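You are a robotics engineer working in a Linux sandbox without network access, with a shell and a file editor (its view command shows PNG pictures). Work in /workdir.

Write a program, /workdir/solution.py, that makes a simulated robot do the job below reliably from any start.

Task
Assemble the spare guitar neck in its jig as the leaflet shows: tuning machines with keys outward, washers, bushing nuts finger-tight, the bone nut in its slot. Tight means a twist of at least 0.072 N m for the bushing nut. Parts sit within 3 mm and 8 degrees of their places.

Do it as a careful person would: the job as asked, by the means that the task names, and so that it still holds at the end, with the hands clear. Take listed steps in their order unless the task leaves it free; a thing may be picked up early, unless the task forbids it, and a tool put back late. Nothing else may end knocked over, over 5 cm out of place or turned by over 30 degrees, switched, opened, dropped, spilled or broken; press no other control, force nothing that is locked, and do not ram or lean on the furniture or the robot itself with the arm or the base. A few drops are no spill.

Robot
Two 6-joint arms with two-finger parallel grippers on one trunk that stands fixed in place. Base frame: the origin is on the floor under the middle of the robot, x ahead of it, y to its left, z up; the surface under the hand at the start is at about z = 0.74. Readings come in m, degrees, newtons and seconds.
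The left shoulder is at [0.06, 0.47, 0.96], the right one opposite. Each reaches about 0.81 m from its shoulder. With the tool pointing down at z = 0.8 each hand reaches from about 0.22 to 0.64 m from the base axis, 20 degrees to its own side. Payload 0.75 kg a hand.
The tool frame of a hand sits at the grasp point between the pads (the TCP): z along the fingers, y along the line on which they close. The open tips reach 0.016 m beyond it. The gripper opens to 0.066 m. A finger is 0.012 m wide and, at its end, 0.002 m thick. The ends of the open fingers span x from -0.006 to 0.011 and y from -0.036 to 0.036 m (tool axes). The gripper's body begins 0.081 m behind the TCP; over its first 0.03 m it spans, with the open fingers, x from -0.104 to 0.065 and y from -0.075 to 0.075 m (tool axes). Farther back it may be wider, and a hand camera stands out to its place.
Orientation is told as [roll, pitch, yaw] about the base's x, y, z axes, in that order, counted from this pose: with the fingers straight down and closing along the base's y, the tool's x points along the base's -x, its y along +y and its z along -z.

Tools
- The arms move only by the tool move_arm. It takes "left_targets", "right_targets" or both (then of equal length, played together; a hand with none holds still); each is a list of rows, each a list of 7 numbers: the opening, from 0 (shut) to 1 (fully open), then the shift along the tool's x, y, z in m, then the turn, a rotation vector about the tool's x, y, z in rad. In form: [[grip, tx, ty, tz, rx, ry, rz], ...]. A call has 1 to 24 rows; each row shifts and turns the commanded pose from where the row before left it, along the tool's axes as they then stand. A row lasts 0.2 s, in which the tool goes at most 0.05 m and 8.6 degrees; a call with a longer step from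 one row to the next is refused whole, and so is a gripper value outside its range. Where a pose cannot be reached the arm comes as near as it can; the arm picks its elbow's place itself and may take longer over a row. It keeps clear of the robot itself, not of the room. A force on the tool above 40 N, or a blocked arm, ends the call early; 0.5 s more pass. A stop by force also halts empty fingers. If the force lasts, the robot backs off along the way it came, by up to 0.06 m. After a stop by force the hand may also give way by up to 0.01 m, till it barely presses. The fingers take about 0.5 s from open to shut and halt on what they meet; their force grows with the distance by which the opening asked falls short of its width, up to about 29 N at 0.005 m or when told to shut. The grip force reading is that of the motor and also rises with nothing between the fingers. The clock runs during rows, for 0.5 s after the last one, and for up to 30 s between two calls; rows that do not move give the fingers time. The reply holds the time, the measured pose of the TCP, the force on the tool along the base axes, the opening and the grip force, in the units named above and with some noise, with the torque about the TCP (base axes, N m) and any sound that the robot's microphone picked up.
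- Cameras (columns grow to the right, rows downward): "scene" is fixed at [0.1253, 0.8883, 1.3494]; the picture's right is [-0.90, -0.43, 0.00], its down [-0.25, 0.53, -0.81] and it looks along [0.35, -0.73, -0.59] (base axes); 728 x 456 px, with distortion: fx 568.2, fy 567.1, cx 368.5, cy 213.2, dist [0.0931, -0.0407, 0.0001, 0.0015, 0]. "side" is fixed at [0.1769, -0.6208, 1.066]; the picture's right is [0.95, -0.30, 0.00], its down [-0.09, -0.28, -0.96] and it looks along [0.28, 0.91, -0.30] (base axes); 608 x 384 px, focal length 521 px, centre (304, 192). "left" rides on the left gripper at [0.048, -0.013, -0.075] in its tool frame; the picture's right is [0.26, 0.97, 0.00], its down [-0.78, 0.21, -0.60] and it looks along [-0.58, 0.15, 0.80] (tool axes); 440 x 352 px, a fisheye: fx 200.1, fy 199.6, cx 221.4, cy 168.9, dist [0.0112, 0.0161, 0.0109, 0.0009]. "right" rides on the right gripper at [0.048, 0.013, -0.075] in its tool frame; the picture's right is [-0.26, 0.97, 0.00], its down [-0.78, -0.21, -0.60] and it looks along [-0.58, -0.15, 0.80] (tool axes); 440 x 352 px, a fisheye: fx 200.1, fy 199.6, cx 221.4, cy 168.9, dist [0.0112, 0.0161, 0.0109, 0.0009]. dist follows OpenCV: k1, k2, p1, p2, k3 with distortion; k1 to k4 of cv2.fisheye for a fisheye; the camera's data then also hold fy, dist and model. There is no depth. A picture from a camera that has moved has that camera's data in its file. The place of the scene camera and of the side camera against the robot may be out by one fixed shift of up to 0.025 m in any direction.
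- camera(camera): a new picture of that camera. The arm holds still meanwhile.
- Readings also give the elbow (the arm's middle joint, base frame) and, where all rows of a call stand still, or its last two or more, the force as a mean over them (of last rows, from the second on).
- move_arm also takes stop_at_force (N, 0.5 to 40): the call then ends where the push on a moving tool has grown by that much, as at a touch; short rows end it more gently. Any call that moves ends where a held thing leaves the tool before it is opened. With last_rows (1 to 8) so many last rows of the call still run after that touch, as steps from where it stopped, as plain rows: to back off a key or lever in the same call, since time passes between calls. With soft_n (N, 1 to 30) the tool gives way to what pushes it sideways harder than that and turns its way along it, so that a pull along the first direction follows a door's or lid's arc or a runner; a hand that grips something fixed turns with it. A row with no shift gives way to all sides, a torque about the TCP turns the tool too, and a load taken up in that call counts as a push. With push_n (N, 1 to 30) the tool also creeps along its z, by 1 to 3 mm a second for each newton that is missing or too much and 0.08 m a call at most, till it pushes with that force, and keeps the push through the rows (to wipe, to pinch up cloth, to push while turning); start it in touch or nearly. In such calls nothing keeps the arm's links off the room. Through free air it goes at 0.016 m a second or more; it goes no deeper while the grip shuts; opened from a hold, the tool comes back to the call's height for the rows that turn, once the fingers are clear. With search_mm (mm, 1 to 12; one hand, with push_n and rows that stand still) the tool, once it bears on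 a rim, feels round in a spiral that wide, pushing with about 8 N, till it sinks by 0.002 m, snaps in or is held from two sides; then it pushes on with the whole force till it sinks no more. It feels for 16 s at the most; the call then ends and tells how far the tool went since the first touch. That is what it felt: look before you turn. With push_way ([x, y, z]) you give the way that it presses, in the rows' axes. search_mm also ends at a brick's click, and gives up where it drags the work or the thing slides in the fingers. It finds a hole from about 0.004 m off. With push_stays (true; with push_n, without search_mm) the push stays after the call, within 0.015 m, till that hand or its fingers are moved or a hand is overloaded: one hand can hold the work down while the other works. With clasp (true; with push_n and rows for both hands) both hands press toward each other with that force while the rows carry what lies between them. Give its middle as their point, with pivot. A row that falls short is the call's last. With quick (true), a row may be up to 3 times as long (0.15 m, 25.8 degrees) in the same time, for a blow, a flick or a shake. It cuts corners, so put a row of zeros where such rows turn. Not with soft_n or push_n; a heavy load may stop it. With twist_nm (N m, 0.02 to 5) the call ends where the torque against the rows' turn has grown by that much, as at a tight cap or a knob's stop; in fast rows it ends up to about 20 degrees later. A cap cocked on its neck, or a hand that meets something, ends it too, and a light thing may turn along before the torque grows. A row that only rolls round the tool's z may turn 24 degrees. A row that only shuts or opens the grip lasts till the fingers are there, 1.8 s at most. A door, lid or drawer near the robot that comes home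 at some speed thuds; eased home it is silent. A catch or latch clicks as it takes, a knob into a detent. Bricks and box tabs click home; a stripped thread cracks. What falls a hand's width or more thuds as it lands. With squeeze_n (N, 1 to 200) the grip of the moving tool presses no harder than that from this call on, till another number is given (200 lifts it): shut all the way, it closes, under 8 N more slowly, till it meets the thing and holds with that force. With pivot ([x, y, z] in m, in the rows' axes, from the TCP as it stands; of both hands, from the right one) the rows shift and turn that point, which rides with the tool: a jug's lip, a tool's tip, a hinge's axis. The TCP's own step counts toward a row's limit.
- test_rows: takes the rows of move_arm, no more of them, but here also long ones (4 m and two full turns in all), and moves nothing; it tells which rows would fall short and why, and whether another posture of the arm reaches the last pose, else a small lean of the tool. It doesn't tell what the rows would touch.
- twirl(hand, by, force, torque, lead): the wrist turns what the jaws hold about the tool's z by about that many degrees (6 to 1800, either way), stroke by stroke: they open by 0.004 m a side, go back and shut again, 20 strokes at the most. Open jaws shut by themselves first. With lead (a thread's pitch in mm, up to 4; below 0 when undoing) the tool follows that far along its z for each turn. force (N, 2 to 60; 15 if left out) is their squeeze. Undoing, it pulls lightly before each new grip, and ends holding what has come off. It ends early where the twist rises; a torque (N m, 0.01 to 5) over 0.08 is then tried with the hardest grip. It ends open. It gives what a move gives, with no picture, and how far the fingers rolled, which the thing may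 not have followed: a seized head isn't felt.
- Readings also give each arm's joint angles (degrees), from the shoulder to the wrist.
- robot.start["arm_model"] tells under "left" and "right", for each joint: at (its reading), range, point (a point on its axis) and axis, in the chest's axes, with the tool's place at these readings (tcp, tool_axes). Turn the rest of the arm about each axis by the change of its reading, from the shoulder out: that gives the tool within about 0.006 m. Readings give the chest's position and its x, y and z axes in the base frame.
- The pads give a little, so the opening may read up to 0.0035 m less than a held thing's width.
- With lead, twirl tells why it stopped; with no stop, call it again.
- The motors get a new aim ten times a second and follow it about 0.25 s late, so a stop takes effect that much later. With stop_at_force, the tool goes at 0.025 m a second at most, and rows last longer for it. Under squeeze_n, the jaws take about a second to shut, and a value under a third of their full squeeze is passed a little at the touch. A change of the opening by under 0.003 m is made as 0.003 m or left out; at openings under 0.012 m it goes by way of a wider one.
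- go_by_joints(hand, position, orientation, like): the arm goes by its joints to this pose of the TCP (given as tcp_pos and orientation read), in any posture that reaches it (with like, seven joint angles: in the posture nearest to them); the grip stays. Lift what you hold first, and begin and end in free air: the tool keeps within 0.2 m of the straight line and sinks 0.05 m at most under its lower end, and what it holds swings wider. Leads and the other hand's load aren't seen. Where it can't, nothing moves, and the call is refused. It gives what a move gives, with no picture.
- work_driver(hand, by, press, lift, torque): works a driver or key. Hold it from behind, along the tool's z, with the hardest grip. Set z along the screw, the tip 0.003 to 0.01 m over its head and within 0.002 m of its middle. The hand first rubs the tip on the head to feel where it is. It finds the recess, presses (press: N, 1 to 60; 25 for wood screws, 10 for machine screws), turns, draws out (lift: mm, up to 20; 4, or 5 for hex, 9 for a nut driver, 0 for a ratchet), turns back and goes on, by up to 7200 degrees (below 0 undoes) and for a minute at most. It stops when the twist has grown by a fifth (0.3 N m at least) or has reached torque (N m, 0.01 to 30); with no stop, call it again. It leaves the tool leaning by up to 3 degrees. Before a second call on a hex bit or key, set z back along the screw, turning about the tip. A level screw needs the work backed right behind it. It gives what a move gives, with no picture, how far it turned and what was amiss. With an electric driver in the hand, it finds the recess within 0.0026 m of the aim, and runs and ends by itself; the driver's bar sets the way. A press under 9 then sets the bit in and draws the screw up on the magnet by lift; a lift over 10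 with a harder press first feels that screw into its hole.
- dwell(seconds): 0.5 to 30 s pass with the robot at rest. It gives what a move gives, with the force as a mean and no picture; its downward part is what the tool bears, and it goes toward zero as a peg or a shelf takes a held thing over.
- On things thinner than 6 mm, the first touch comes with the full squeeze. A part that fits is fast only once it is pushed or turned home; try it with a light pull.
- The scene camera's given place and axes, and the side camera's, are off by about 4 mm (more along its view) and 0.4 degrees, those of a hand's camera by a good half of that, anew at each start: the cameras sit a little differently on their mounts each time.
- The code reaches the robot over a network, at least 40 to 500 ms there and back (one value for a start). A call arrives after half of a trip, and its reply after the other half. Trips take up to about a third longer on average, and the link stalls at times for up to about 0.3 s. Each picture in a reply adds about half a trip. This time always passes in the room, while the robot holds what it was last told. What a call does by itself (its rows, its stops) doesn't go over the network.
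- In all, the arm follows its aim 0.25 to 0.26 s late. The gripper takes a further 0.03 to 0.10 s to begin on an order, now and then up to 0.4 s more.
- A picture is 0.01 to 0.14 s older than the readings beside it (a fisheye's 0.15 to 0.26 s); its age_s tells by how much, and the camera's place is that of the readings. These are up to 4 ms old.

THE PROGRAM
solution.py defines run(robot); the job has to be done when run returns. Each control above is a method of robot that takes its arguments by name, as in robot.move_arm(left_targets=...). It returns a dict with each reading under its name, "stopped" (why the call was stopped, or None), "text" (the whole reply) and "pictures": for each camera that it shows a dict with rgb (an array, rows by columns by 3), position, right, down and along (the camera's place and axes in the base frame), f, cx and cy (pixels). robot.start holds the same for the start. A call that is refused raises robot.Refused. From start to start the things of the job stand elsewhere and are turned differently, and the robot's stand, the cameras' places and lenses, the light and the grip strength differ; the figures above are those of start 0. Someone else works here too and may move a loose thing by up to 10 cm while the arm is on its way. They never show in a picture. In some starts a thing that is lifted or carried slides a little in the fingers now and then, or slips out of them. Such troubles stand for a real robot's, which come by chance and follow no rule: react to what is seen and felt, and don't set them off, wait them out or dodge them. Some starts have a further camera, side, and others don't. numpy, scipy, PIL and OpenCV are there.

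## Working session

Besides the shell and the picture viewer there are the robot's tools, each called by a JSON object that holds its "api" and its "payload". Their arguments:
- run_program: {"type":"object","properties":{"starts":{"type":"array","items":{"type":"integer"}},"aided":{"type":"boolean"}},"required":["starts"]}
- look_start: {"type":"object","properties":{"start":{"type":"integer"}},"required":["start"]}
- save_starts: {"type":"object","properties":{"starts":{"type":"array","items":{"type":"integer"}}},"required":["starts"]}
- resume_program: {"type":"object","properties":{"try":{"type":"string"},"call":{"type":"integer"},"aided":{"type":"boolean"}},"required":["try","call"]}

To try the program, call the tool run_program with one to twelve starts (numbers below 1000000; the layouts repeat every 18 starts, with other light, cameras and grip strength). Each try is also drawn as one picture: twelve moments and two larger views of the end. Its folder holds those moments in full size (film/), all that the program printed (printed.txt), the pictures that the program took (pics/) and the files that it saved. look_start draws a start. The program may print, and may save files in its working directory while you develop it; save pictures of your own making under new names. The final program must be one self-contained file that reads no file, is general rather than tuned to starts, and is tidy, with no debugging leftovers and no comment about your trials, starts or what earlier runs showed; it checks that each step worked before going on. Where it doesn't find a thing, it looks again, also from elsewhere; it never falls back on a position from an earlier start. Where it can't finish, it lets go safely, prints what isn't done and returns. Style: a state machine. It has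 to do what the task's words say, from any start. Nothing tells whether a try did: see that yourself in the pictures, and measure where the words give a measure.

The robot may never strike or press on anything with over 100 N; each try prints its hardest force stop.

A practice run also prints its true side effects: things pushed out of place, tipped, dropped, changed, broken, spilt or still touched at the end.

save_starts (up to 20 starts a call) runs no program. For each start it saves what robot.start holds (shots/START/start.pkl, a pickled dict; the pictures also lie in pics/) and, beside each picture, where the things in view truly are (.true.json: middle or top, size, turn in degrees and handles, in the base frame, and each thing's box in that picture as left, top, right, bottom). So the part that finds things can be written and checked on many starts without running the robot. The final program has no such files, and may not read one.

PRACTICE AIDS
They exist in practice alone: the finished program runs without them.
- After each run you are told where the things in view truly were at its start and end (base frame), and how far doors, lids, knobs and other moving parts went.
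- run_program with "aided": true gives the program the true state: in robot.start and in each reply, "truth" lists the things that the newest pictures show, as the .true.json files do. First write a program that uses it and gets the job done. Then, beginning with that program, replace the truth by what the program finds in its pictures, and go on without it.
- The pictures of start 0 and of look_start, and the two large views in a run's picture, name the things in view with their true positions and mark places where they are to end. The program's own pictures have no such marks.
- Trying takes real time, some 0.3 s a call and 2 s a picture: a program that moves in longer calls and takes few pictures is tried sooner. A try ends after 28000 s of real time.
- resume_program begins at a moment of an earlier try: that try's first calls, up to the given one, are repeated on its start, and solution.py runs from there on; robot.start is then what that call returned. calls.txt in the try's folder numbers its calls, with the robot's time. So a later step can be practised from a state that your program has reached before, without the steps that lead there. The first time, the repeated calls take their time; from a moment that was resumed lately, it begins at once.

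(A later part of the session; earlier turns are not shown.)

```bash
cd /workdir && cat src/e_parts.py src/f_shop.py
```

```text
# ---------------------------------------------------------------- the small parts and how they are seen

class Outline:
    """Edges by which a bright metal part is recognised; either side of an edge may be the darker one.

    No point counts for more than cap, so that one strong edge of something else does not pass for the part.
    """

    def __init__(self, *solids, cap=np.inf):
        self.solids, self.cap = solids, cap
        self.points, self.ways, self.radii, self.weights = np.zeros((0, 3)), np.zeros((0, 3)), np.zeros(0), np.zeros(0)

    def _add(self, points, ways, radius, weight):
        self.points, self.ways = np.r_[self.points, points], np.r_[self.ways, ways / norm(ways)[:, None]]
        self.radii, self.weights = np.r_[self.radii, [radius] * len(ways)], np.r_[self.weights, [weight] * len(ways)]
        return self

    def rim(self, corners, height, weight=1.0, each=1):
        """A level polygon, with so many points on each side."""
        corners = np.c_[corners, np.full(len(corners), height)]
        sides = np.repeat(np.roll(corners, -1, 0) - corners, each, 0)
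        shares = np.tile((np.arange(each) + 1) / (each + 1), len(corners))[:, None]
        return self._add(np.repeat(corners, each, 0) + shares * sides, sides, 0.0, weight)

    def rod(self, start, end, radius, weight=1.0, count=6):
        points, ways = np.linspace(start, end, count), np.tile(np.subtract(end, start), (count, 1))
        return self._add(points, ways, radius, weight)._add(points, ways, -radius, weight)

    def box(self, prism, weight=1.0, each=4):
        for start, end in zip(prism.lower, prism.upper):
            self._add(np.linspace(start, end, 5)[1:-1], np.tile(end - start, (3, 1)), 0.0, weight)
        return self.rim(prism.outline, prism.bottom, weight, each).rim(prism.outline, prism.top, weight, each)

    def seen_from(self, eye):
        """Points, directions and weights of the edges that show to an eye, given in the part's own frame."""
        sideways = np.cross(self.ways, eye - self.points)
        points = self.points + self.radii[:, None] * sideways / (norm(sideways)[:, None] + 1e-9)
        distances, shown = norm(points - eye), np.ones(len(points), bool)
        for solid in self.solids:
            entries, exits = solid.crossing(eye, (points - eye) / distances[:, None])
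            shown &= np.minimum(exits.min(0), distances) - entries.max(0) < 0.8
        return points[shown], self.ways[shown], self.weights[shown]

    def evidence(self, picture, poses):
        """For some poses near the first: the sum of the picture's edges along the outline, the weight seen and that due."""
        points, ways, weights = self.seen_from(carry(inverse(poses[0]), picture.eye))
        pixels, ahead = picture.project(carry(poses[0], [points, points + 0.1 * ways]))
        shown, sums = picture.shows(pixels), np.zeros(len(poses))
        if shown.any():
            cosine, sine = np.float32((ahead - pixels)[shown].T / (norm(ahead - pixels)[shown] + 1e-9))
            right, both, down = picture.edges(picture.project_all(poses, points[shown])).transpose(2, 0, 1)
            across = np.maximum(right * sine ** 2 - both * (2 * sine * cosine) + down * cosine ** 2, 0)
            lengthwise = np.maximum(right + down - across, 0)
            sums = np.minimum(np.log((np.sqrt(across) + 0.02) / (np.sqrt(lengthwise) + 0.02)), self.cap) @ weights[shown]
        return np.broadcast_arrays(sums, weights[shown].sum(), weights.sum())


class Glint:
    """A polished part that lies on its side mirrors the table and has no clear outline.

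    Each of its pieces shows as a busy patch in calm surroundings, with a bright streak along its middle. A piece is a
    rod, given by its ends along the part's x and z and by its radius.
    """

    def __init__(self, *pieces):
        rods = [(np.linspace(start, end, 5), radius) for start, end, radius in pieces]
        self.patches = np.array([line[:, None] + np.outer((-0.8, 0, 0.8), (line[-1] - line[0])[::-1] * [-1, 1])
                                 * radius / norm(line[-1] - line[0]) for line, radius in rods])
        grid = table_grid((-20, 50, -15, 55), 2.5).reshape(-1, 3)[:, :2]
        apart = norm(grid[:, None] - self.patches.reshape(-1, 2)).min(1)
        self.ring = grid[(apart > 5) & (apart < 7)]

    def evidence(self, picture, poses):
        up = poses[0][2, :3]
        axes = np.array([np.cross(up, Z) * np.sign(up[1]), Z])
        patches, ring = (picture.project_all(poses, points.reshape(-1, 2) @ axes + 1.5 * up)
                         for points in (self.patches, self.ring))
        if not picture.shows(patches[0]).all():
            return np.broadcast_arrays(np.zeros(len(poses)), 0.0, 1.0)
        inside, outside = (np.minimum(np.log(np.sqrt(picture.edges(pixels)[..., ::2].sum(-1)) + 0.03), -1.5)
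                           for pixels in (patches, ring[:, picture.shows(ring[0])]))
        light = np.log(picture.read(patches).mean(-1) + 30).reshape(len(poses), -1, 5, 3)
        streak = np.clip(light[..., 1] - light[..., ::2].max(-1), -0.1, 0.3)
        pieces = inside.reshape(len(poses), -1, 15).mean(2) + 2 * streak.mean(2)
        return np.broadcast_arrays(1.1 * np.tanh((pieces.mean(1) + pieces.min(1)) / 2 - outside.mean(1)), 1.0, 1.0)


def outline_scores(pictures, outline, poses):
    sums, weights, due = np.sum([outline.evidence(picture, poses) for picture in pictures], 0)
    return sums / np.maximum(weights, 0.6 * due / len(pictures))


def fit_outline(pictures, outline, pose, spread, axes=np.eye(4), rounds=7, count=400):
    """The pose at which the outline suits the pictures best, and how well.

    It is sought within about this spread along and about some axes, which are given in the part's frame.
    """
    random = np.random.default_rng(0)
    mean, root = np.zeros(6), np.diag(np.asarray(spread, float))
    for index in range(rounds):
        steps = mean + random.standard_normal((count * (3 if index == 0 else 1), 6)) @ root.T
        steps[0] = mean
        moves = np.tile(np.eye(4), (len(steps), 1, 1))
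        moves[:, :3, :3], moves[:, :3, 3] = Rotation.from_rotvec(steps[:, 3:], degrees=True).as_matrix(), steps[:, :3]
        poses = pose @ axes @ moves @ inverse(axes)
        scores = outline_scores(pictures, outline, poses)
        order = np.argsort(0.01 * ((steps / (np.asarray(spread) + 1e-3)) ** 2).sum(1) - scores)
        elite = steps[order[:12]]
        mean = elite[0] if index < 2 else elite.mean(0)
        root = np.linalg.cholesky(np.cov(elite.T) + 0.12 * root @ root.T + 1e-12 * np.eye(6))
    return poses[order[0]], float(scores[order[0]])


def stadium(half_width, half_length, count=7):
    """Corners of a rectangle whose ends along y are rounded off."""
    angles = np.linspace(0, np.pi, count)
    cap = np.c_[half_width * np.cos(angles), half_length - half_width + half_width * np.sin(angles)]
    return np.r_[cap, -cap]


def grip_at(point, yaw, lean):
    """The tool with the middle of its fingertips at a point."""
    return shift(*point) @ pointing(yaw, lean) @ shift(*-TIP)


def tip_rise(lean):
    """How far the middle of a leaning fingertip lies above its lower corner."""
    return (TIP_X[1] - TIP_X[0]) / 2 * abs(np.sin(np.radians(lean)))


def lean_of(tool):
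    """How far a tool whose fingers close level leans forward."""
    return np.degrees(np.arctan2(-tool[2, 0], -tool[2, 2]))


def corner_grip(height, rise, lean):
    """The tool with its fingertips' lower corner at a height, and their edge at most rise higher on the part's axis."""
    half, angle = (TIP_X[1] - TIP_X[0]) / 2, np.radians(lean)
    ahead = max(half * np.cos(angle) - rise / max(abs(np.tan(angle)), 1e-6), 0.0)
    return grip_at((np.sign(lean) * ahead, 0, height + tip_rise(lean)), 0, lean)


def laid(rotation, centre, height):
    """A posture: a part so turned, with its centre at a height over the origin."""
    return shift(z=height) @ rotation @ shift(*-np.array(centre))


class Part(Body):
    """A small part. Its origin lies in the middle of its underside; TURNS about z leave it as it was.

    It is sought in POSTURES, on the parts board also in those ON_BOARD, and later also in those it may have FALLEN
    into; each comes with the yaws to try. It counts as seen where its OUTLINE scores SURE and its swatch lies within
    SHADES of the table's brightness.

    The fingers come down at OPENING, within AIM of their place and PRESS beyond it, and read GRIP once they hold it.
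    Its MAKESHIFTS are grasps that will do only for moving it, and it may DROOP so far if it slides in the fingers. If it
    lies astray, it is pinched at its HANDLE and tipped, to within TIPPING_SLACK of upright.
    """

    COUNT, TURNS, AIM, PRESS, SWIVEL, SURE, DROOP, TIPPING_SLACK = 6, (0,), 0.8, 0.0, 18.0, 0.8, 0.0, 0
    POSTURES, ON_BOARD, FALLEN, MAKESHIFTS = [(np.eye(4), range(1))], [], [], []
    moves = 0

    def __init__(self, pose):
        super().__init__([], self.SOLIDS)
        self.pose, self.score, self.post, self.done = pose, 0.0, None, False

    @property
    def centre(self):
        return carry(self.pose, self.CENTRE)

    @property
    def outline(self):
        return self.LYING if lying(self.pose) else self.OUTLINE

    def level_axes(self):
        """The world's axes at the part's centre, in its own frame."""
        return inverse(self.pose) @ shift(*self.centre)

    def doubt(self):
        """Spread of a lying part's pose, in mm and degrees along and about the world's axes."""
        return np.array([0.8, 0.8, 0.3, 0, 0, 1.0])

    def turns(self, pose):
        return self.TURNS

    def grip(self, grasp):
        return self.GRIP

    def swatch(self):
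        return carry(self.pose, self.SWATCH)

    def settled(self, pose):
        """The pose into which the part falls when it is let go in this one, just over the table."""
        postures = [posture @ turn(Z, angle) for posture, _ in self.POSTURES + self.FALLEN for angle in self.TURNS]
        posture = max(postures, key=lambda posture: posture[2, :3] @ pose[2, :3])
        return upright(*carry(pose, self.CENTRE)[:2], 0, heading(pose @ inverse(posture))) @ posture


def astray(pose):
    return tilt_of(pose) > 55


def lying(pose):
    return 55 < tilt_of(pose) < 125


class Machine(Part):
    """A tuning machine; its key points along x."""

    NAME, GRIP, OPENING, AIM, HEIGHT = 'tuning machine', (16.5, 21.0), 30.0, 1.2, 41.5
    CENTRE, HANDLE, POST_GRIP, DROOP, TIPPING_SLACK = (0, 0, 5.4), (0, 0, 26), (2.5, 8.5), 22.0, 24
    SOLIDS = [Prism(rectangle(-10, 10, -10, 10), 0, 11), Prism(circle(4, 8), 11, HEIGHT),
              Prism(rectangle(10, 24, -2.5, 2.5), 4, 10), Prism(stadium(7.8, 11.3, 4) + (31, 0), 4, 10)]
    HOUSING, KEY = rectangle(-9.25, 9.25, -9.25, 9.25), stadium(7.2, 11, 9) + (31.1, 0)
    OUTLINE = (Outline(Prism(HOUSING, 0, 10.8), Prism(KEY, 5, 9.1), Prism(circle(2.4), 10.8, HEIGHT))
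               .rim(HOUSING, 10.8, each=6).rim(KEY, 9.1).rim(KEY, 5)
               .rod((12, 0, 7.4), (21, 0, 7.4), 1.85, 0.6, 4).rod((0, 0, 19), (0, 0, 37), 2.5, 0.6))
    LYING = Glint(((-8, 5.4), (8, 5.4), 5.4), ((0, 14), (0, 40), 3), ((12, 7), (36, 7), 2.8))
    SURE, SWATCH, SHADES = 0.66, [(31, y, 8) for y in (-5, 0, 5)], (-0.8, 1)
    POSTURES = [(np.eye(4), range(0, 360, 6))]
    FALLEN = [(laid(turn(Y, -2.5) @ turn(X, roll), (0, 0, 5.4), 9.8), range(0, 360, 6)) for roll in (90, -90)]
    MAKESHIFTS = [grip_at((0, 0, 22), yaw, lean) for yaw in range(0, 360, 30) for lean in range(-24, 37, 12)]

    def grip(self, grasp):
        return self.POST_GRIP if carry(grasp, TIP)[2] > 15 else self.GRIP

    def grasps(self, pose):
        return [grip_at((0, 0, 5.4 + tip_rise(lean)), yaw, lean) for yaw in (0, 180) for lean in range(-32, 41, 4)]


class Washer(Part):
    NAME, GRIP, OPENING, PRESS = 'washer', (12.5, 16.5), 21.0, 2.0
    THICKNESS, CENTRE, TURNS = 1.8, (0, 0, 0.9), range(0, 360, 24)
    SOLIDS = [Prism(circle(8.2), 0, THICKNESS)]
    OUTLINE = LYING = Outline().rim(circle(7.9, 24), THICKNESS).rim(circle(4.6, 16), THICKNESS)
    SWATCH, SHADES = np.c_[circle(6.2, 8), np.full(8, THICKNESS)], (-0.95, 1)
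    ON_BOARD = [(shift(z=PEG_SHOULDER - BOARD_TOP), range(1)), (laid(turn(Y, 35), CENTRE, 5.3), range(0, 360, 30))]

    def doubt(self):
        return np.array([0.8, 0.8, 0.6, 3, 3, 3] if tilt_of(self.pose) > 10 else [0.8, 0.8, 0, 0, 0, 0])

    def turns(self, pose):
        """A leaning washer, which slopes down along its x, is taken only by its level diameter."""
        return (0,) if tilt_of(pose) > 10 else self.TURNS

    def grasps(self, pose):
        """Only upright fingers, set down on the surface, catch the rim of a washer that lies flat."""
        on_peg = abs(pose[2, 3] - PEG_SHOULDER) < 2
        leans = range(12, 45, 4) if tilt_of(pose) > 10 else range(0, 29 if on_peg else 1, 4)
        return [corner_grip(0.0, 0.6, lean) for lean in leans]


class Nut(Part):
    """A bushing nut, standing on its stem; two flats of its head face along y."""

    NAME, GRIP, STEM_GRIP, OPENING = 'bushing nut', (9.0, 12.6), (6.5, 9.0), 18.0
    WIDTH, HEIGHT, STEM, TURNS = 10.4, 12.0, 7.0, range(0, 360, 60)
    CENTRE = HANDLE = (0, 0, 9.75)
    SOLIDS = [Prism(circle(6.5, 6), 0, HEIGHT)]
    OUTLINE = (Outline(Prism(circle(5.95, 6), 7.5, HEIGHT), Prism(circle(3.85, 14), 0, 7.5))
               .rim(circle(5.95, 6), HEIGHT, each=4).rim(circle(3.05, 14), HEIGHT, 2).rim(circle(6.2, 6), 7.5, 0.3, each=4)
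               .rim(circle(3.9, 14), 0, 0.7).rim(circle(3.05, 14), 0).rod((0, 0, 1), (0, 0, 6), 3.9, 0.5, 4))
    ON_POST = Outline(Prism(circle(2.5), 0, 22)).rim(circle(5.95, 6), HEIGHT, each=4).rim(circle(3.05, 14), HEIGHT)
    LYING, SHADES = Glint(((0, 1), (0, 6), 3.9), ((0, 8), (0, 11), 5.4)), (-4, -0.55)
    POSTURES = [(np.eye(4), range(0, 60, 15)), (laid(turn(X, 180), CENTRE, 2.25), range(0, 60, 15))]
    FALLEN = [(laid(turn(Y, 90) @ turn(Z, 90), CENTRE, WIDTH / 2), range(0, 360, 15))]
    MAKESHIFTS = [turn(Z, yaw) @ corner_grip(7.6, 1.0, lean) for yaw in (-20, 0, 20) for lean in range(-32, 41, 8)]

    def doubt(self):
        return np.array([0.8, 0.8, 0, 0, 0, 5.0])

    def swatch(self):
        """The mouth of its bore, if that faces up."""
        mouths = carry(self.pose, [(0, 0, 0), (0, 0, self.HEIGHT)])
        return mouths[mouths[:, 2] > mouths[:, 2].min() + 9]

    def grasps(self, pose):
        return [corner_grip(self.STEM + 0.6, 1.0, lean) for lean in range(0, 41, 4)]


class Bone(Part):
    """The bone nut; it is longest along x."""

    NAME, COUNT, GRIP, OPENING, SWIVEL, HEIGHT = 'bone nut', 1, (38.0, 44.0), 52.0, 0.0, 9.3
    CENTRE = HANDLE = (0, 0, HEIGHT / 2)
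    SOLIDS = [Prism(rectangle(-21, 21, -2.5, 2.5), 0, HEIGHT)]
    OUTLINE = Outline(*SOLIDS).rim(SOLIDS[0].outline, HEIGHT, each=8).rim(SOLIDS[0].outline, 0, 0.5, each=8)
    LYING = Outline(*SOLIDS, cap=1.5).box(SOLIDS[0], each=6)
    SWATCH, SHADES = [(x, 0, 8) for x in (-14, 0, 14)], (-0.4, 1)
< truncated lines 293-332 >
...   if other is not arm and norm(other.pose[:3, 3] - home[:3, 3]) > 40:
                other.travel(home)
        return arm

    def supports(self):
        """What a small part may lie on."""
        return [self.jig, self.board, self.rest] + [self.neck] * self.neck_seated

    def nearer_arm(self, point):
        return min(self.arms, key=lambda arm: norm(point - self.calibration.shoulder(arm.side)))

    def known(self, kind):
        return [part for part in self.parts if isinstance(part, kind)]

    def missing(self, kind):
        return kind.COUNT - len(self.known(kind))

    def loose(self, kind):
        return [part for part in self.known(kind) if part.post is None]

    def open_posts(self, kind):
        return [post for post in POSTS if all(part.post != post for part in self.known(kind))]

    def lose(self, part, in_vain=False):
        """Give up what was known of a part, but for the place near which it is to be sought.

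        A place where a hand went in vain is less believed from now on.
        """
        self.parts.remove(part)
        self.lost.append(part)
        self.phantoms += [part] * in_vain

    def mistrust(self, part):
        return sum(other.NAME == part.NAME and norm(other.centre[:2] - part.centre[:2]) < 8 for other in self.phantoms)

    def on_headstock(self, post, height=0.0, yaw=0.0):
        return upright(*carry(self.neck.pose, (*post, HEAD_THICKNESS + height)), yaw)

    def room(self, arm, pose, opening, spared, heights=(0, 10, 30)):
        """Clearance of a hand that comes down to a pose, from everything but the spared things."""
        points, needed = hand_points(arm.side, opening)
        points = np.concatenate([carry(pose, points) + height * Z for height in heights])
        needed, low = np.tile(needed, len(heights)), points[:, 2] < 75
        if not low.any():
            return 10.0
        obstacles = [thing for thing in self.bodies + self.parts if thing not in spared]
        return min(clearance(points[low], needed[low], obstacles, points[:, 2].min() + 0.5), (points[:, 2] - needed).min() + 3)

    def relief(self, spared, cell=3.0):
        """A function that tells the height of what stands near points; a part that is not found may stand anywhere."""
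        def cells(points):
            return np.clip((points[:, :2] - TABLE[::2]) / cell, 0, np.subtract(heights.shape[::-1], 1)).astype(np.int32)

        unknown = Machine if self.missing(Machine) else Nut
        heights = np.full(table_grid(TABLE, cell).shape[1::-1], unknown.HEIGHT, np.float32)
        solids = [carry(thing.pose, np.r_[prism.lower, prism.upper])
                  for thing in self.bodies + self.parts if thing is not spared for prism in thing.solids]
        for corners in sorted(solids, key=lambda corners: corners[:, 2].max()):
            cv2.fillConvexPoly(heights, cv2.convexHull(cells(corners)), float(max(corners[:, 2].max(), unknown.HEIGHT)))
        heights = cv2.dilate(heights, np.ones((9, 9)))
        return lambda points: heights.T[tuple(cells(points).T)]

    def widest(self, arm, part, pose):
        """The opening for fingers that come or go beside a part: a wide one is less apt to brush it."""
        openings = part.OPENING + np.array([8.0, 4.0]) * (not part.PRESS)
        return next((opening for opening in openings if self.room(arm, pose, opening, [part]) > 2), part.OPENING)

    def merit(self, arm, part, grasp, poses):
        """How well an arm can hold a part by a grasp in all these poses; below zero where it can't.

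        So that the same way is not tried over and over, a pose of the tool counts for less each time that it has failed,
        and after any trouble the bench's whim blurs the merits.
        """
        if not all(arm.reaches(pose @ grasp) for pose in poses):
            return -10.0
        room = min(self.room(arm, pose @ grasp, part.OPENING, [part]) for pose in poses)
        slack = LONGEST_REACH - max(arm.stretch(pose @ grasp) for pose in poses)
        roll = abs(self.calibration.joints(arm.side, poses[0] @ grasp, exact=False)[5])
        ease = min(slack, 10) / 10 + 1.5 * abs((poses[0] @ grasp)[2, 2]) ** 4 - 0.1 * roll
        failures = sum(np.abs((tool - poses[0] @ grasp) * [25, 25, 25, 1]).max() < 8 for tool in self.failures)
        return room if room < 0 else (min(room, 3.0) + ease) * 0.6 ** failures * (1 - self.whim * self.random.random())

    def best_turn(self, arm, part, grasp, pose):
        """Of the poses that are alike for a part, the best for a grasp, with its merit."""
        poses = [pose @ turn(Z, angle) for angle in part.turns(pose)]
        return max(((self.merit(arm, part, grasp, [pose]), pose) for pose in poses), key=lambda entry: entry[0])

    def ways(self, part, rate, grasps=None):
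        """Arms and grasps for a part, the best first, each with the merit that rate gives it."""
        grasps = part.grasps(part.pose) if grasps is None else grasps
        return best_first((rate(arm, grasp), arm, grasp) for arm in self.arms for grasp in grasps)

    def best_way(self, part, ways, pose):
        """Of these ways, the best that also works where the part has this pose."""
        best = (0.0, None, None)
        for merit, arm, grasp in ways:
            if merit > best[0]:
                best = max(best, (min(merit, self.best_turn(arm, part, grasp, pose)[0]), arm, grasp), key=lambda way: way[0])
        return best

    def foreseen(self):
        """The bench as it will be with the machines and the neck in the jig, but without the loose parts."""
        later, neck = copy.copy(self), copy.copy(self.neck)
        neck.pose = NECK_SEATED
        later.bodies = [neck if body is self.neck else body for body in self.bodies]
        later.parts = [Machine(pocket_pose(post)) for post in POSTS]
        return later

    def inside_table(self, points):
        """How far these points lie from the table's edge."""
        return (self.table.levels[2:] - points @ self.table.normals[2:].T).min(-1)

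    def free_room(self, part, pose):
        """Clearance of a part in a pose from everything else and from the table's edge."""
        corners, others = carry(pose, part.corners), [thing for thing in self.bodies + self.parts if thing is not part]
        return min(clearance(corners, 2.0, others), self.inside_table(corners).min() / 8)

    def spare_places(self, near):
        """Places on the bare table between the robot and the jig, the nearest to a point first."""
        places = table_grid((-294, -50, -220, 560), 12.0)[:, ::2].reshape(-1, 3)
        places = places[(surface(places, self.bodies) == 0) & (self.inside_table(places) > 15)]
        return places[np.argsort(norm(places[:, :2] - near[:2]))]

    def stopover(self, part, rate):
        """How to take a part and where to put it down, so that it can be taken on well: merit, arm, grasp, pose."""
        first_ways, last_ways = self.takings(part), self.ways(part, rate, part.grasps(np.eye(4)))
        between = np.mean([self.calibration.shoulder(side) for side in SIDES], 0) + 330 * X
        best = (0.0, None, None, None)
        for count, place in enumerate(self.spare_places(between) if first_ways and last_ways else []):
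            for yaw in range(0, 360 // len(part.TURNS), 15):
                pose = upright(*place, yaw)
                room = self.free_room(part, pose)
                if room > best[0]:
                    onward = self.best_way(part, last_ways, pose)[0]
                    if onward > best[0]:
                        merit, arm, grasp = self.best_way(part, first_ways, pose)
                        best = max(best, (min(merit, onward, room), arm, grasp, pose), key=lambda way: way[0])
            if best[0] > 0 and best[0] > min(3.5, first_ways[0][0], last_ways[0][0]) - count / 40:
                break
        merit, arm, grasp, pose = best
        return merit, arm, grasp, self.best_turn(arm, part, grasp, pose)[1] if merit else None

    def resting_poses(self, arm, part, grasp, lean):
        """Roomy poses on the table in which an arm can set a part down with its tool at a lean, the nearest first."""
        later = self.foreseen()
        for place in self.spare_places(part.centre):
            roomy = min(clearance(place + np.c_[circle(14), np.full(12, height)], 0, later.bodies + later.parts)
                        for height in (2, 25)) > 9 and self.inside_table(place) > 35
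            for yaw in sorted(range(-180, 180, 15), key=abs) * bool(roomy):
                tool = pointing(arm.bearing(place) + yaw, lean)
                pose = tool @ inverse(grasp)
                lowest = np.r_[carry(pose, part.corners), carry(tool, TIP_CORNERS)][:, 2].min()
                pose = shift(*(place - carry(pose, part.CENTRE))[:2], -lowest) @ pose
                if (arm.reaches(shift(z=SAFE_HEIGHT) @ pose @ grasp) and self.free_room(part, pose) > 4.5
                        and all(gap(type(part)(pose), seat) > BERTH + 6 for seat in later.parts)
                        and self.merit(arm, part, grasp, [pose]) > 3.5 * (1 - self.whim)):
                    yield pose

    def pinches(self, part, pose, side, leans):
        """Ways to pinch a part that lies astray, with the tool facing where the part's axis points, or turned aside."""
        inverted = tilt_of(pose) > 160
        yaws = heading(pose) + np.array(part.TURNS) if inverted else [np.degrees(np.arctan2(pose[1, 2], pose[0, 2]))]
        ways = []
        for yaw, lean in itertools.product(np.add(yaws, side), leans):
            point = carry(pose, part.HANDLE) + 2.5 * pointing(yaw, lean)[:3, 2]
            point[2] = max(point[2], surface(point, self.supports()) + 0.4 + tip_rise(lean))
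            grasp = inverse(pose) @ grip_at(point, yaw, lean)
            ways += [(self.merit(arm, part, grasp, [pose, shift(z=40) @ pose]), arm, grasp) for arm in self.arms]
        return best_first(ways)

    def tippings(self, part, pose):
        """Ways to tip a part by nearly a quarter turn: it is taken with the hand leaning back and set down with it
        leaning forward, or the other way round. Each gives the arm, the grasp and the lean at the end."""
        for less in range(0, part.TIPPING_SLACK + 1, 8):
            for side, first, last in ((0, BACK_LEAN + less, FORE_LEAN), (180, FORE_LEAN - less, BACK_LEAN)):
                yield from ((arm, grasp, last) for _, arm, grasp in self.pinches(part, pose, side, [first])[:3])

    def takings(self, part, makeshifts=True):
        """All ways to take a part as it lies, the best first."""
        if astray(part.pose):
            return best_first(way for side in (0, 180) for way in self.pinches(part, part.pose, side, range(-32, 45, 4)))
        ways = self.ways(part, lambda arm, grasp: self.best_turn(arm, part, grasp, part.pose)[0])
        if makeshifts and max((way[0] for way in ways), default=0) < 4:
            ways += self.ways(part, lambda arm, grasp: 0.8 * self.best_turn(arm, part, grasp, part.pose)[0], part.MAKESHIFTS)
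        return best_first(ways)

    def rearrangement(self, part):
        """A move that leaves a part lying better, if there is one: arm, grasp and the pose in which to set it down.

        One that lies astray is tipped. Any other, or one that can't be tipped where it lies, is taken to a roomy place.
        """
        moves = [(arm, grasp, lean_of(part.pose @ grasp)) for _, arm, grasp in self.takings(part)[:4]]
        for arm, grasp, lean in itertools.chain(self.tippings(part, part.pose) if astray(part.pose) else [], moves):
            for pose in self.resting_poses(arm, part, grasp, lean):
                then = part.settled(pose)
                if not astray(then) or all(any(self.tippings(part, nudge(then, [0, 0, 0, 0, 0, yaw]))) for yaw in (-0.15, 0.15)):
                    return arm, grasp, pose
        return None

    def neighbours(self, parts):
        return [other for other in self.parts if other.post is None and other not in parts
                and any(gap(other, part) < 25 for part in parts)]

    def in_the_way(self):
        """Loose parts that crowd an empty pocket, and those that can hardly be taken once the machines and the neck are in."""
        later, seats = self.foreseen(), [Machine(pocket_pose(post)) for post in self.open_posts(Machine)[:1]]
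        for part in self.parts:
            if part.post is None and any(gap(part, seat) < BERTH for seat in seats):
                yield part
        for part in self.loose(Nut) + self.loose(Washer):
            then = 3 if part in self.handy else max((way[0] for way in later.takings(part, False)), default=0)
            if then >= 3:
                self.handy.append(part)
            elif max((way[0] for way in self.takings(part)), default=0) > then + 0.5:
                yield part

    def choose(self, parts, posts, rate):
        """The next move for parts of one kind, if any: part, post, arm, grasp and, if it goes in two stages, a stopover.

        The parts are shared out among the posts so that as many as possible go straight there.
        """
        rates = [remembered(functools.partial(rate, post)) for post in posts]
        plans = []
        for part in parts:
            taking = remembered(lambda arm, grasp: self.best_turn(arm, part, grasp, part.pose)[0])
            plans.append([(self.ways(part, lambda arm, grasp: giving(arm, grasp) > 0 and min(
                giving(arm, grasp), taking(arm, grasp))) + [(0.0, None, None)])[0] for giving in rates])
        merits = np.array([[plan[0] for plan in row] for row in plans])
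        pairs = sorted(zip(*linear_sum_assignment(-np.sqrt(merits))), key=lambda pair: pair[1])
        for row, column in pairs:
            if merits[row, column] > 2.5:
                return parts[row], posts[column], *plans[row][column][1:], None
        row, column = np.unravel_index(merits.argmax(), merits.shape)
        best = (merits[row, column], parts[row], posts[column], *plans[row][column][1:], None)
        for row in sorted(range(len(parts)), key=lambda row: -parts[row].pose[1, 3]):
            column = dict(pairs).get(row, 0)
            merit, *move = self.stopover(parts[row], rates[column])
            best = max(best, (0.7 * merit, parts[row], posts[column], *move), key=lambda plan: plan[0])
            if best[0] > 2:
                break
        return best[1:] if best[0] > 0 else None


def best_first(ways):
    return sorted((way for way in ways if way[0] > 0), key=lambda way: -way[0])


def gap(first, second):
    """About how far two things lie apart, up to 30 mm."""
    return 20 + min(clearance(carry(one.pose, one.corners), 20, [other]) for one, other in ((first, second), (second, first)))


def remembered(rate):
    """The same rating of an arm and a grasp, worked out only once for each."""
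    known = {}

    def recall(arm, grasp):
        key = arm.side, grasp.tobytes()
        if key not in known:
            known[key] = rate(arm, grasp)
        return known[key]

    return recall
```

```bash
cd /workdir && sed -n 275,292p src/c_hand.py; sed -n 1,35p src/d_arm.py; echo ------; sed -n 288,301p src/e_parts.py; sed -n 1,35p src/f_shop.py
```

```text
            for scale in np.geomspace(reach, reach / 5, 6):
                weights = 1 / (1 + ((found - rows @ change) / scale) ** 2) ** 2 / scale ** 2
                information = rows.T @ (rows * weights[:, None])
                change = np.linalg.solve(information + prior, rows.T @ (weights * found) - prior @ steps)
            steps = steps + change
        if (np.abs(found - rows @ change) < 0.5).sum() < 25 * len(views):
            return False
        jacobian = np.eye(len(self.covariance))[self.rows[side]][self.MOUNT]
        across = self.covariance @ jacobian.T
        self._correct(across @ np.linalg.solve(jacobian @ across, steps))
        self._sharpen(jacobian, information / (2 * len(views)))
        return True


def read_pose(reply, side):
    pose = shift(*1000 * np.array(reply[side + '_tcp_pos']))
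    pose[:3, :3] = Rotation.from_euler('xyz', reply[side + '_orientation'], degrees=True).as_matrix() @ DOWN[:3, :3]
    return pose


# ---------------------------------------------------------------- moving an arm

SAFE_HEIGHT, APPROACH = 80.0, 15.0
SHORTEST_REACH, LONGEST_REACH = 140.0, 597.0
GAZE = np.array([-0.2, 0.0, 0.98])
ROW_SHIFT, ROW_TURN = 42.0, np.radians(7.8)


class Friction:
    """How far each joint comes to rest from its command, by its load and the way it last went; learnt as it goes."""

    def __init__(self):
        self.terms = np.radians([(0, 0, -0.28, 0), (0, 0.14, -0.28, -0.058), (0, 0.14, -0.3, -0.058),
                                 (0, 0.7, -0.2, 0), (0, 0.7, -0.22, 0), (0, 0.7, -0.35, 0)])
        spreads = np.radians([(0.1, 0, 0.1, 0)] + [(0.2, 0.02, 0.15, 0.015)] * 2 + [(0.1, 0.3, 0.1, 0.1)] * 3)
        self.covariance = np.array([np.diag(spread ** 2) for spread in spreads])

    @staticmethod
    def _features(torques, ways):
        return np.c_[np.ones(6), torques, ways, ways * np.abs(torques)]

    def lag(self, torques, ways):
        return (self.terms * self._features(torques, ways)).sum(1)

    def learn(self, torques, ways, lag, moved):
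        surprise = np.clip(lag - self.lag(torques, ways), -0.006, 0.006)
        for joint, features in enumerate(self._features(torques, ways)):
            if moved[joint]:
                covariance = self.covariance[joint] + np.diag(np.radians([0.02, 0, 0.01, 0]) ** 2)
                gain = covariance @ features / (features @ covariance @ features + np.radians(0.08) ** 2)
                self.terms[joint] += gain * surprise[joint]
                self.covariance[joint] = covariance - np.outer(gain, features @ covariance)

------
    CENTRE = HANDLE = (0, 0, HEIGHT / 2)
    SOLIDS = [Prism(rectangle(-21, 21, -2.5, 2.5), 0, HEIGHT)]
    OUTLINE = Outline(*SOLIDS).rim(SOLIDS[0].outline, HEIGHT, each=8).rim(SOLIDS[0].outline, 0, 0.5, each=8)
    LYING = Outline(*SOLIDS, cap=1.5).box(SOLIDS[0], each=6)
    SWATCH, SHADES = [(x, 0, 8) for x in (-14, 0, 14)], (-0.4, 1)
    POSTURES, ON_BOARD = [], [(shift(z=PEDESTAL - BOARD_TOP), range(-90, 90, 6))]
    FALLEN = [(np.eye(4), range(-90, 90, 6)), (laid(turn(X, 90), CENTRE, 2.5), range(-90, 90, 6))]

    def grasps(self, pose):
        """By its ends, above what goes into the slot."""
        return [turn(Z, yaw) @ corner_grip(5.0, 0.8, lean) for yaw in (90, -90) for lean in range(0, 41, 4)]


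KINDS = (Machine, Bone, Washer, Nut)


# ---------------------------------------------------------------- the bench: what stands where, and what can be done

TABLE = (-400, 400, -400, 800)
BACK_LEAN, FORE_LEAN, BERTH = -36, 48, 12.0


class Bench:
    """Both arms and everything on the table."""

    def __init__(self, robot):
        self.jig, self.board, self.neck, self.rest = self.bodies = [make_jig(), make_board(), make_neck(), make_rest()]
        self.robot, self.calibration = robot, Calibration(robot.start, self.bodies)
        self.arms = [Arm(robot, side, self.calibration) for side in SIDES]
        self.left, self.right = self.arms
        self.located, self.parts, self.neck_seated = [], [], False
        self.table, self.oriented, self.lost, self.phantoms, self.failures, self.handy = None, [], [], [], [], []
        self.random, self.whim = np.random.default_rng(0), 0.0

    def look(self, arm):
        """A picture from an arm's camera, which also tells where that arm truly is."""
        picture = arm.picture()
        picture.fits = self.calibration.absorb_edges(picture, self.located)
        return picture

    def take(self, arm):
        """Send the other arm out of this one's way."""
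        for other in self.arms:
            home = self.calibration.base @ shift(300, -380 * SIDES[other.side], 930) @ pointing(20 * SIDES[other.side], 0)
            if other is not arm and norm(other.pose[:3, 3] - home[:3, 3]) > 40:
                other.travel(home)
        return arm

    def supports(self):
```

```bash
cd /workdir && cat src/g_skills.py src/h_neck.py
```

```text
# ---------------------------------------------------------------- handling parts

def sight(pictures, part, spread):
    """Correct a part's pose from pictures of it; tells whether they show it there."""
    pose, part.score = fit_outline(pictures, part.outline, part.pose, spread, part.level_axes())
    debug('sight', part.NAME, (step_between(part.pose, pose) * [1, 1, 1, 57, 57, 57]).round(1), round(part.score, 2))
    if part.score > 0.7 * part.SURE:
        part.pose = pose
    return part.score > 0.7 * part.SURE


def inspect(bench, arm, part):
    """Look at a part from close by, as it may have been moved or misjudged. Tells whether it lies about as expected."""
    pictures, expected = [bench.look(arm)], part.pose
    seen = sight(pictures, part, 2 * part.doubt())
    if not seen or isinstance(part, Nut):
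        places = table_grid((-6, 6.1, -6, 6.1), 1.0).reshape(-1, 3) + part.centre
        places[:, 2] = surface(places, bench.supports())
        rivals = [rival for rival in recognise(bench, pictures, type(part), places, True) if rival.score > 0.9 * part.SURE]
        debug('rivals', [(round(100 * rival.score), round(tilt_of(rival.pose))) for rival in rivals])
        best = max(rivals, key=lambda rival: rival.score, default=None)
        if best is not None and best.score > part.score + (0.1 if lying(part.pose) else 0.2):
            part.pose = best.pose
        elif not seen:
            bench.lose(part, True)
            raise Trouble(f'a {part.NAME} is not where it was')
    step = step_between(expected, part.pose)
    return norm(step[:3]) < 4 and np.degrees(norm(step[3:])) < 14


def centred(held):
    """A part's pose in the hand once the pads have drawn it to their middle and squared its faces along y."""
    facing = np.sign(held[1, 1]) * (abs(held[1, 1]) > 0.93)
    return nudge(held, np.r_[0, -held[1, 3], 0, np.cross(facing * held[:3, 1], Y)])


def in_hand(bench, arm):
    """Look how a part lies in the hand, where it may have slid or swivelled between the pads; tells whether it's seen.

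    One picture can't tell a slide along the line of sight, so none is sought.
    """
    picture, part, held = bench.look(arm), arm.load, arm.held
    if not arm.holds():
        raise Trouble(f'the fingers have lost a {part.NAME}')
    pinch = carry(held, carry(inverse(held), TIP - 2 * Z) * Z)
    ray = pinch - bench.calibration.mount(arm.side)[:3, 3]
    axes = inverse(held) @ shift(*pinch) @ turn(Y, np.degrees(np.arctan2(ray[0], ray[2])))
    pose, score = fit_outline([picture], part.OUTLINE, arm.load_pose, (1, 0.15, 0, 0, 0, 0), axes)
    swivelled, its_score = fit_outline([picture], part.OUTLINE, arm.load_pose, (1.5, 0.15, 0, 0, part.SWIVEL, 0), axes, count=800)
    angle = np.degrees(norm(step_between(pose, swivelled)[3:]))
    if angle > 4 and its_score > score + 0.12 + angle / 150:
        pose, score = swivelled, its_score
    debug('in hand', (step_between(np.eye(4), inverse(arm.load_pose) @ pose) * [1, 1, 1, 57, 57, 57]).round(1), round(score * 100), round(its_score * 100))
    if score > 0.2:
        part.pose, arm.held = pose, inverse(arm.pose) @ pose
    return score > 0.2


def check_hand(bench, arm):
    if not in_hand(bench, arm):
        raise Trouble(f'a {arm.load.NAME} does not lie well in the hand')


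def pick(bench, arm, part, grasp):
    """Take a part and lift it. Tells whether it did; it doesn't if the part proves to lie otherwise."""
    if not astray(part.pose):
        part.pose = bench.best_turn(arm, part, grasp, part.pose)[1]
    opening = bench.widest(arm, part, part.pose @ grasp)
    bench.take(arm).travel(shift(z=40) @ part.pose @ grasp, opening)
    if not inspect(bench, arm, part):
        return False
    arm.slide(arm.standoff(part.pose @ grasp))
    sight([bench.look(arm)], part, part.doubt())
    bench.failures.append(part.pose @ grasp)
    miss = arm.land(part.pose @ grasp, part.AIM, press=part.PRESS)
    debug('landed', miss)
    if norm(miss[:2]) > 3 or miss[2] > 2.5:
        bench.lose(part)
        raise Trouble(f'the fingers do not get down round a {part.NAME}')
    if part.PRESS:
        arm.stay()
    arm.set_opening(0)
    debug('picked', (inverse(arm.pose) @ part.pose)[:3, 3] - inverse(grasp)[:3, 3], arm.opening)
    if isinstance(part, Nut) and arm.reads(Nut.STEM_GRIP):
        part.pose = part.pose @ shift(z=Nut.HEIGHT) @ turn(Y, 180)
        arm.set_opening(opening)
        return False
    if not arm.reads(part.grip(grasp)):
        arm.set_opening(opening)
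        bench.lose(part, True)
        raise Trouble(f'the fingers have missed a {part.NAME}')
    arm.seize(part, centred(inverse(arm.pose) @ part.pose))
    arm.slide(shift(z=15) @ arm.pose)
    in_hand(bench, arm)
    bench.failures.pop()
    return True


def convey(bench, arm, goal, pace=16.0):
    """Carry a part gently to a pose, no higher than what stands in the way asks, so that a fall does little harm."""
    relief, poses = bench.relief(arm.load), arm.sweep(arm.pose, goal, pace)
    bulks = [arm.bulk(pose) for pose in poses]
    heights = np.array([pose[2, 3] + (relief(bulk) - bulk[:, 2]).max() for pose, bulk in zip(poses, bulks)]) + 9 + arm.load.DROOP
    heights[[0, -1]] = np.maximum(heights[[0, -1]], [arm.pose[2, 3], goal[2, 3]])
    apart = np.abs(np.subtract.outer(range(len(poses)), range(len(poses))))
    arm.pass_through(poses, (heights - 0.6 * pace * np.maximum(apart - 1, 0)).max(1), goal, None, pace)


def release(bench, arm):
    """Let go without a jerk and draw the hand up."""
    part, arm.load = arm.load, None
    arm.set_opening(bench.widest(arm, part, arm.pose))
    arm.slide(shift(z=30) @ arm.pose)


def put_down(bench, arm, pose, look=True):
    """Set the part that an arm holds down on the bare table."""
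    part = arm.load
    convey(bench, arm, arm.standoff(pose @ inverse(arm.held)))
    planned = pose @ inverse(arm.held)
    if look:
        in_hand(bench, arm)
    tool = max((pose @ inverse(arm.held), planned), key=arm.reaches)
    lowest = np.r_[carry(tool @ arm.held, part.corners), carry(tool, TIP_CORNERS)][:, 2].min()
    miss = arm.land(shift(z=-lowest) @ tool, 2.0, press=2.0, tries=1 + look)
    debug('put down', arm.load_pose[:3, 3], round(tilt_of(arm.load_pose)), miss)
    part.pose = part.settled(arm.load_pose)
    release(bench, arm)


def set_aside(bench, arm):
    """Empty a hand after a trouble: put down the part that it holds, or take note that it's gone.

    A machine that has slid through the fingers mostly hangs by its post, turned any way.
    """
    part, known = arm.load, arm.holds()
    if part.post is not None:
        return release(bench, arm)
    if not known and isinstance(part, Machine) and arm.reads(Machine.POST_GRIP):
        arm.seize(part, arm.held @ shift(z=carry(inverse(arm.held), TIP)[2] - 29))
        part.corners = np.r_[part.corners, np.c_[circle(30), np.zeros(12)]]
    part.pose, grasp = arm.load_pose, inverse(arm.held)
    leans = sorted(range(-32, 45, 4), key=lambda lean: abs(lean - lean_of(part.settled(part.pose) @ grasp))) * arm.holds()
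    pose = next((pose for lean in leans for pose in bench.resting_poses(arm, part, grasp, lean)), None)
    if pose is None:
        release(bench, arm)
    else:
        put_down(bench, arm, pose, known)
    if pose is None or not known:
        bench.lose(part)


def rearrange(bench, parts):
    """Move the first of these parts that can be moved to where it lies better; tells whether there was one."""
    for part in parts:
        move = bench.rearrangement(part) if part.moves < 6 else None
        if move is not None:
            arm, grasp, pose = move
            debug('fetch', 'aside', part.NAME, part.pose[:3, 3], round(tilt_of(part.pose)), arm.side, round(lean_of(part.pose @ grasp)), pose[:2, 3].round(), round(lean_of(pose @ grasp)))
            part.moves += 1
            if pick(bench, arm, part, grasp):
                put_down(bench, arm, pose)
            return True
    return False


def fetch(bench, kind, posts, rate):
    """Get a part of this kind into a hand that can take it to one of the posts; returns the arm and the post."""
    for _ in range(12):
        parts = bench.loose(kind)
        if not parts:
            raise Missing(f'no loose {kind.NAME} is in sight')
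        ready = [part for part in parts if not astray(part.pose)]
        plan = ready and bench.choose(ready, posts, rate)
        if plan:
            part, post, arm, grasp, stopover = plan
            debug('fetch', kind.NAME, part.pose[:3, 3], round(tilt_of(part.pose)), post, arm.side, round(lean_of(part.pose @ grasp)), None if stopover is None else stopover[:2, 3].round())
            if pick(bench, arm, part, grasp):
                if stopover is None:
                    return arm, post
                put_down(bench, arm, stopover)
        elif not rearrange(bench, parts + bench.neighbours(parts)):
            break
    for part in bench.loose(kind):
        bench.lose(part, True)
    raise Trouble(f'no {kind.NAME} can be brought to its place')


# ---------------------------------------------------------------- tuning machines

def cornered(arm, seat, tilt, inset, height):
    """A machine tipped onto the corner away from its key and toward the arm, so far in from the pocket's corner."""
    side = np.sign((arm.calibration.shoulder(arm.side) - seat[:3, 3]) @ seat[:3, 1])
    corner = np.array([-9.6, 9.6 * side, 0])
    return (seat @ shift(*corner) @ shift(inset, -side * inset, height) @ turn(Y, -tilt) @ turn(X, -side * tilt)
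            @ shift(*-corner))


def seat_machine(bench, arm, seat):
    """Dip one corner into the pocket, slide it against both walls and stand the machine up there."""
    def tool(*stage):
        return cornered(arm, seat, *stage) @ inverse(arm.held)

    convey(bench, arm, shift(z=16) @ seat @ inverse(arm.held))
    for inset in (3, 5, 4, 6):
        check_hand(bench, arm)
        if bench.room(arm, tool(0, 0, 0), round(arm.opening), [arm.load]) < -2:
            raise Trouble('a tuning machine has swivelled in the hand')
        arm.approach(tool(7, inset, 0))
        arm.glide(tool(7, inset, 0), free=False)
        arm.work([tool(7, -3.5, -1), tool(4, -3.5, -2), tool(0, -3.5, -5), tool(0, 0, -6)], pace=3)
        off = inverse(seat) @ arm.load_pose
        debug('seat', off[:3, 3], round(tilt_of(off), 1), round(heading(off), 1))
        if norm(off[:2, 3]) < 3.2 and off[2, 3] < 2.1:
            arm.stay()
            arm.load.pose = seat
            return release(bench, arm)
        arm.work([shift(z=8) @ arm.pose])
        arm.slide(shift(z=16) @ seat @ inverse(arm.held))
    raise Trouble('a tuning machine does not go into its pocket')


def stands_in_pocket(pictures, machine):
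    """Look whether a machine stands flat in its pocket; if it doesn't, it keeps the pose in which it is seen."""
    seat = machine.pose = pocket_pose(machine.post)
    seen = sight(pictures, machine, (0.8, 0.8, 0.8, 3, 3, 2))
    off = inverse(seat) @ machine.pose
    debug('machine', machine.post, off[:3, 3], round(tilt_of(off), 1), round(heading(off), 1))
    machine.done = seen and off[2, 3] < 1.6 and norm(carry(off, (0, 0, 35))[:2]) < 3.2
    machine.pose = seat if machine.done else machine.pose
    return machine.done


def check_machines(bench):
    """Look from several sides whether the machines in the jig stand flat; any other counts as loose again."""
    pictures = look_over(bench, [np.array([x, y, 20.0]) for x in (-25, 25) for y in (-25, 25)], distance=170)
    amiss = [machine for machine in bench.known(Machine) if machine.post and not stands_in_pocket(pictures, machine)]
    for machine in amiss:
        machine.post = None
        if machine.score < 0.7 * machine.SURE:
            bench.lose(machine)
    if amiss:
        raise Trouble('a tuning machine does not stand flat in its pocket')


def fit_machine(bench, post):
    seat, model = pocket_pose(post), Machine(np.eye(4))
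    arm, _ = fetch(bench, Machine, [post],
                   lambda _, arm, grasp: bench.merit(arm, model, grasp, [seat, cornered(arm, seat, 7, 2.5, 2)]))
    machine = arm.load
    seat_machine(bench, arm, seat)
    machine.post = post
    if not stands_in_pocket([bench.look(arm)], machine):
        check_machines(bench)


# ---------------------------------------------------------------- the neck

NECK_MASS, NECK_BALANCE, HEEL = 0.45, 262.0, np.array([0.0, 535.0, 0.0])
COLLAR_HEIGHT, CARRYING_HEIGHT = 4.2, 73.0


def sight_neck(bench, spread):
    """Correct the neck's pose from the left hand's picture and the right one's from two sides.

    If the neck is in the left hand, that also tells how it lies there.
    """
    arm, neck = bench.left, bench.neck
    if arm.load is neck and not arm.holds():
        raise Trouble('the fingers have lost the neck')
    expected = arm.load_pose if arm.load is neck else neck.pose
    sides, aside = [bench.right.gazing(np.array([5.0, 5.0, 50.0]), 195, yaw, 42) for yaw in (0, 75)], expected[0, 3] > 60
    for widening in (1, 3):
        neck.pose = expected
        bench.calibration.loosen(neck, widening * np.array(spread))
        fits = [bench.look(arm).fits.get(neck, (0, 1))]
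        for pose in sorted(sides, key=lambda pose: norm(pose[:3, 3] - bench.right.pose[:3, 3])):
            if norm(pose[:3, 3] - bench.right.pose[:3, 3]) > 10:
                bench.right.travel(pose, FULL_OPENING)
            fits.append(bench.look(bench.right).fits.get(neck, (0, 1)))
        debug('neck', step_between(NECK_SEATED, neck.pose)[:3], np.degrees(step_between(NECK_SEATED, neck.pose)[3:]), np.ravel(fits))
        if sum(fitting > max(15, 0.4 * due) for fitting, due in fits) >= 2 - aside:
            arm.held = inverse(arm.pose) @ neck.pose
            return
    neck.pose = expected
    if arm.load is not neck:
        bench.located.remove(neck)
    raise Trouble('the neck is not where it should be')


def neck_heights(neck):
    """How far the last pair of holes and the heel lie above their places."""
    return carry(neck.pose, [(0, 40, 0), HEEL])[:, 2] - NECK_SEATED[2, 3]


def on_posts(neck):
    return norm(neck.pose[:2, 3]) < 4 and abs(heading(neck.pose)) < 2 and neck_heights(neck)[0] < 18


def resting_pose(bench):
    return shift(z=REST_TOP) @ bench.rest.pose


def grasp_neck(bench):
    """Take the neck where it balances, with the right hand's camera over the pockets."""
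    arm, neck = bench.left, bench.neck
    for spare, lean in itertools.product((6, 3, 0), range(12, 43, 2)):
        grasp = grip_at((0, NECK_BALANCE, 1 + tip_rise(lean)), -90, lean)
        if all(arm.reaches(shift(spare, -spare) @ pose @ grasp) for pose in (neck.pose, NECK_SEATED, resting_pose(bench))):
            break
    else:
        raise Trouble('the neck is out of reach')
    bench.take(arm).travel(shift(z=45) @ neck.pose @ grasp, FULL_OPENING)
    sight_neck(bench, (3, 3, 1, 0.3, 0.3, 0.5))
    arm.land(neck.pose @ grasp, 1.5)
    arm.set_opening(0)
    if not arm.reads((38, 50)):
        raise Trouble('the fingers have missed the neck')
    arm.seize(neck, inverse(arm.pose) @ neck.pose)
    arm.bear(NECK_MASS)


def move_neck(bench, pose, pace, spread):
    bench.left.slide(pose @ inverse(bench.left.held), pace=pace)
    sight_neck(bench, spread)


def neck_aim(height, pitch):
    return shift(z=height) @ NECK_SEATED @ turn(X, pitch)


def thread_neck(bench):
    """Bring the neck over the jig and lower it, headstock first, till the posts stand through their holes."""
    neck, start = bench.neck, bench.neck.pose
    for pose in (shift(z=12) @ start, shift(z=CARRYING_HEIGHT - start[2, 3]) @ start):
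        move_neck(bench, pose, 12, (2, 2, 2, 1.5, 1.5, 0.5))
    for attempt in range(8):
        move_neck(bench, neck_aim(44, 1.5), 12, (2, 2, 2, 1.5, 1.5, 0.5))
        move_neck(bench, neck_aim(36, 1.5), 4, (1, 1, 1, 0.3, 0.3, 0.3))
        if norm(neck.pose[:2, 3]) < 1.6 + 0.1 * attempt:
            move_neck(bench, neck_aim(20, 1.5), 4, (1, 1, 3, 0.6, 0.3, 0.3))
            if neck_heights(neck)[0] < 28:
                move_neck(bench, neck_aim(9, 1.5), 4, (1, 1, 3, 0.6, 0.3, 0.3))
                if on_posts(neck):
                    return
    raise Trouble('the headstock does not go over the posts')


def jiggle(arm, goal, beat):
    """Go to a pose while the first and the last joint, which leave the height alone, sweep the headstock about."""
    first, last = arm.aimed, arm.calibration.joints(arm.side, goal)
    steps = np.arange(1, 24)
    path = first + (last - first) * np.minimum(steps / 12, 1)[:, None]
    path[:-1, 0] += np.radians(0.16) * np.sin(2 * np.pi * (steps[:-1] + beat) / 17)
    path[:-1, 5] += np.radians(0.46) * np.sin(2 * np.pi * (steps[:-1] + beat) / 6)
    arm.follow(list(path), free=False)


def seat_neck(bench):
    """With the heel in the air and the headstock resting lightly, work the holes over the machines' collars."""
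    arm, neck = bench.left, bench.neck
    for attempt in range(5):
        nose = neck.pose[2, 3] - NECK_SEATED[2, 3] - 6
        jiggle(arm, neck_aim(nose, np.degrees((7 - nose) / NECK_BALANCE)) @ inverse(arm.held), 23 * attempt)
        sight_neck(bench, (1, 1, 3, 1, 0.3, 0.3))
        if neck_heights(neck)[0] < COLLAR_HEIGHT - 1.5:
            return


def lay_neck(bench):
    """Let go of the neck: in the jig if the posts stand through it, else back on its rest."""
    arm, neck = bench.left, bench.neck
    if not arm.holds():
        bench.located.remove(neck)
    elif on_posts(neck):
        arm.work([neck_aim(-2, 0.7) @ inverse(arm.held), neck_aim(-3, 0.2) @ inverse(arm.held)], pace=2)
    else:
        for pose in (arm.load_pose, resting_pose(bench)):
            arm.slide(shift(z=max(CARRYING_HEIGHT + 4 - pose[2, 3], 0)) @ pose @ inverse(arm.held), pace=12)
        arm.work([shift(z=-3) @ resting_pose(bench) @ inverse(arm.held)], pace=4)
    neck.pose, arm.load = arm.load_pose, None
    arm.bear(0.0)
    arm.work([arm.pose])
    arm.set_opening(FULL_OPENING)
    arm.slide(shift(z=45) @ arm.pose)


def fit_neck(bench):
    """Seat the neck on the machines. One that lies neither there nor on its rest is only put back on the rest."""
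    neck = bench.neck
    rests = norm(step_between(neck.pose, resting_pose(bench)) * [1, 1, 1, 300, 100, 300]) < 20
    if rests:
        check_machines(bench)
    grasp_neck(bench)
    if rests:
        thread_neck(bench)
    if on_posts(neck):
        seat_neck(bench)
    lay_neck(bench)
    sight_neck(bench, (1, 1, 3, 0.6, 0.5, 0.3))
    look_over(bench, [np.array([x, y, 40.0]) for x, y in ((20, 400), (-60, 450), (30, 530), (-50, 130))], distance=170)
    debug('neck heights', neck_heights(neck))
    if not on_posts(neck) or neck_heights(neck).max() > 2.2:
        raise Trouble('the neck is not down in the jig')
    bench.neck_seated = True
```

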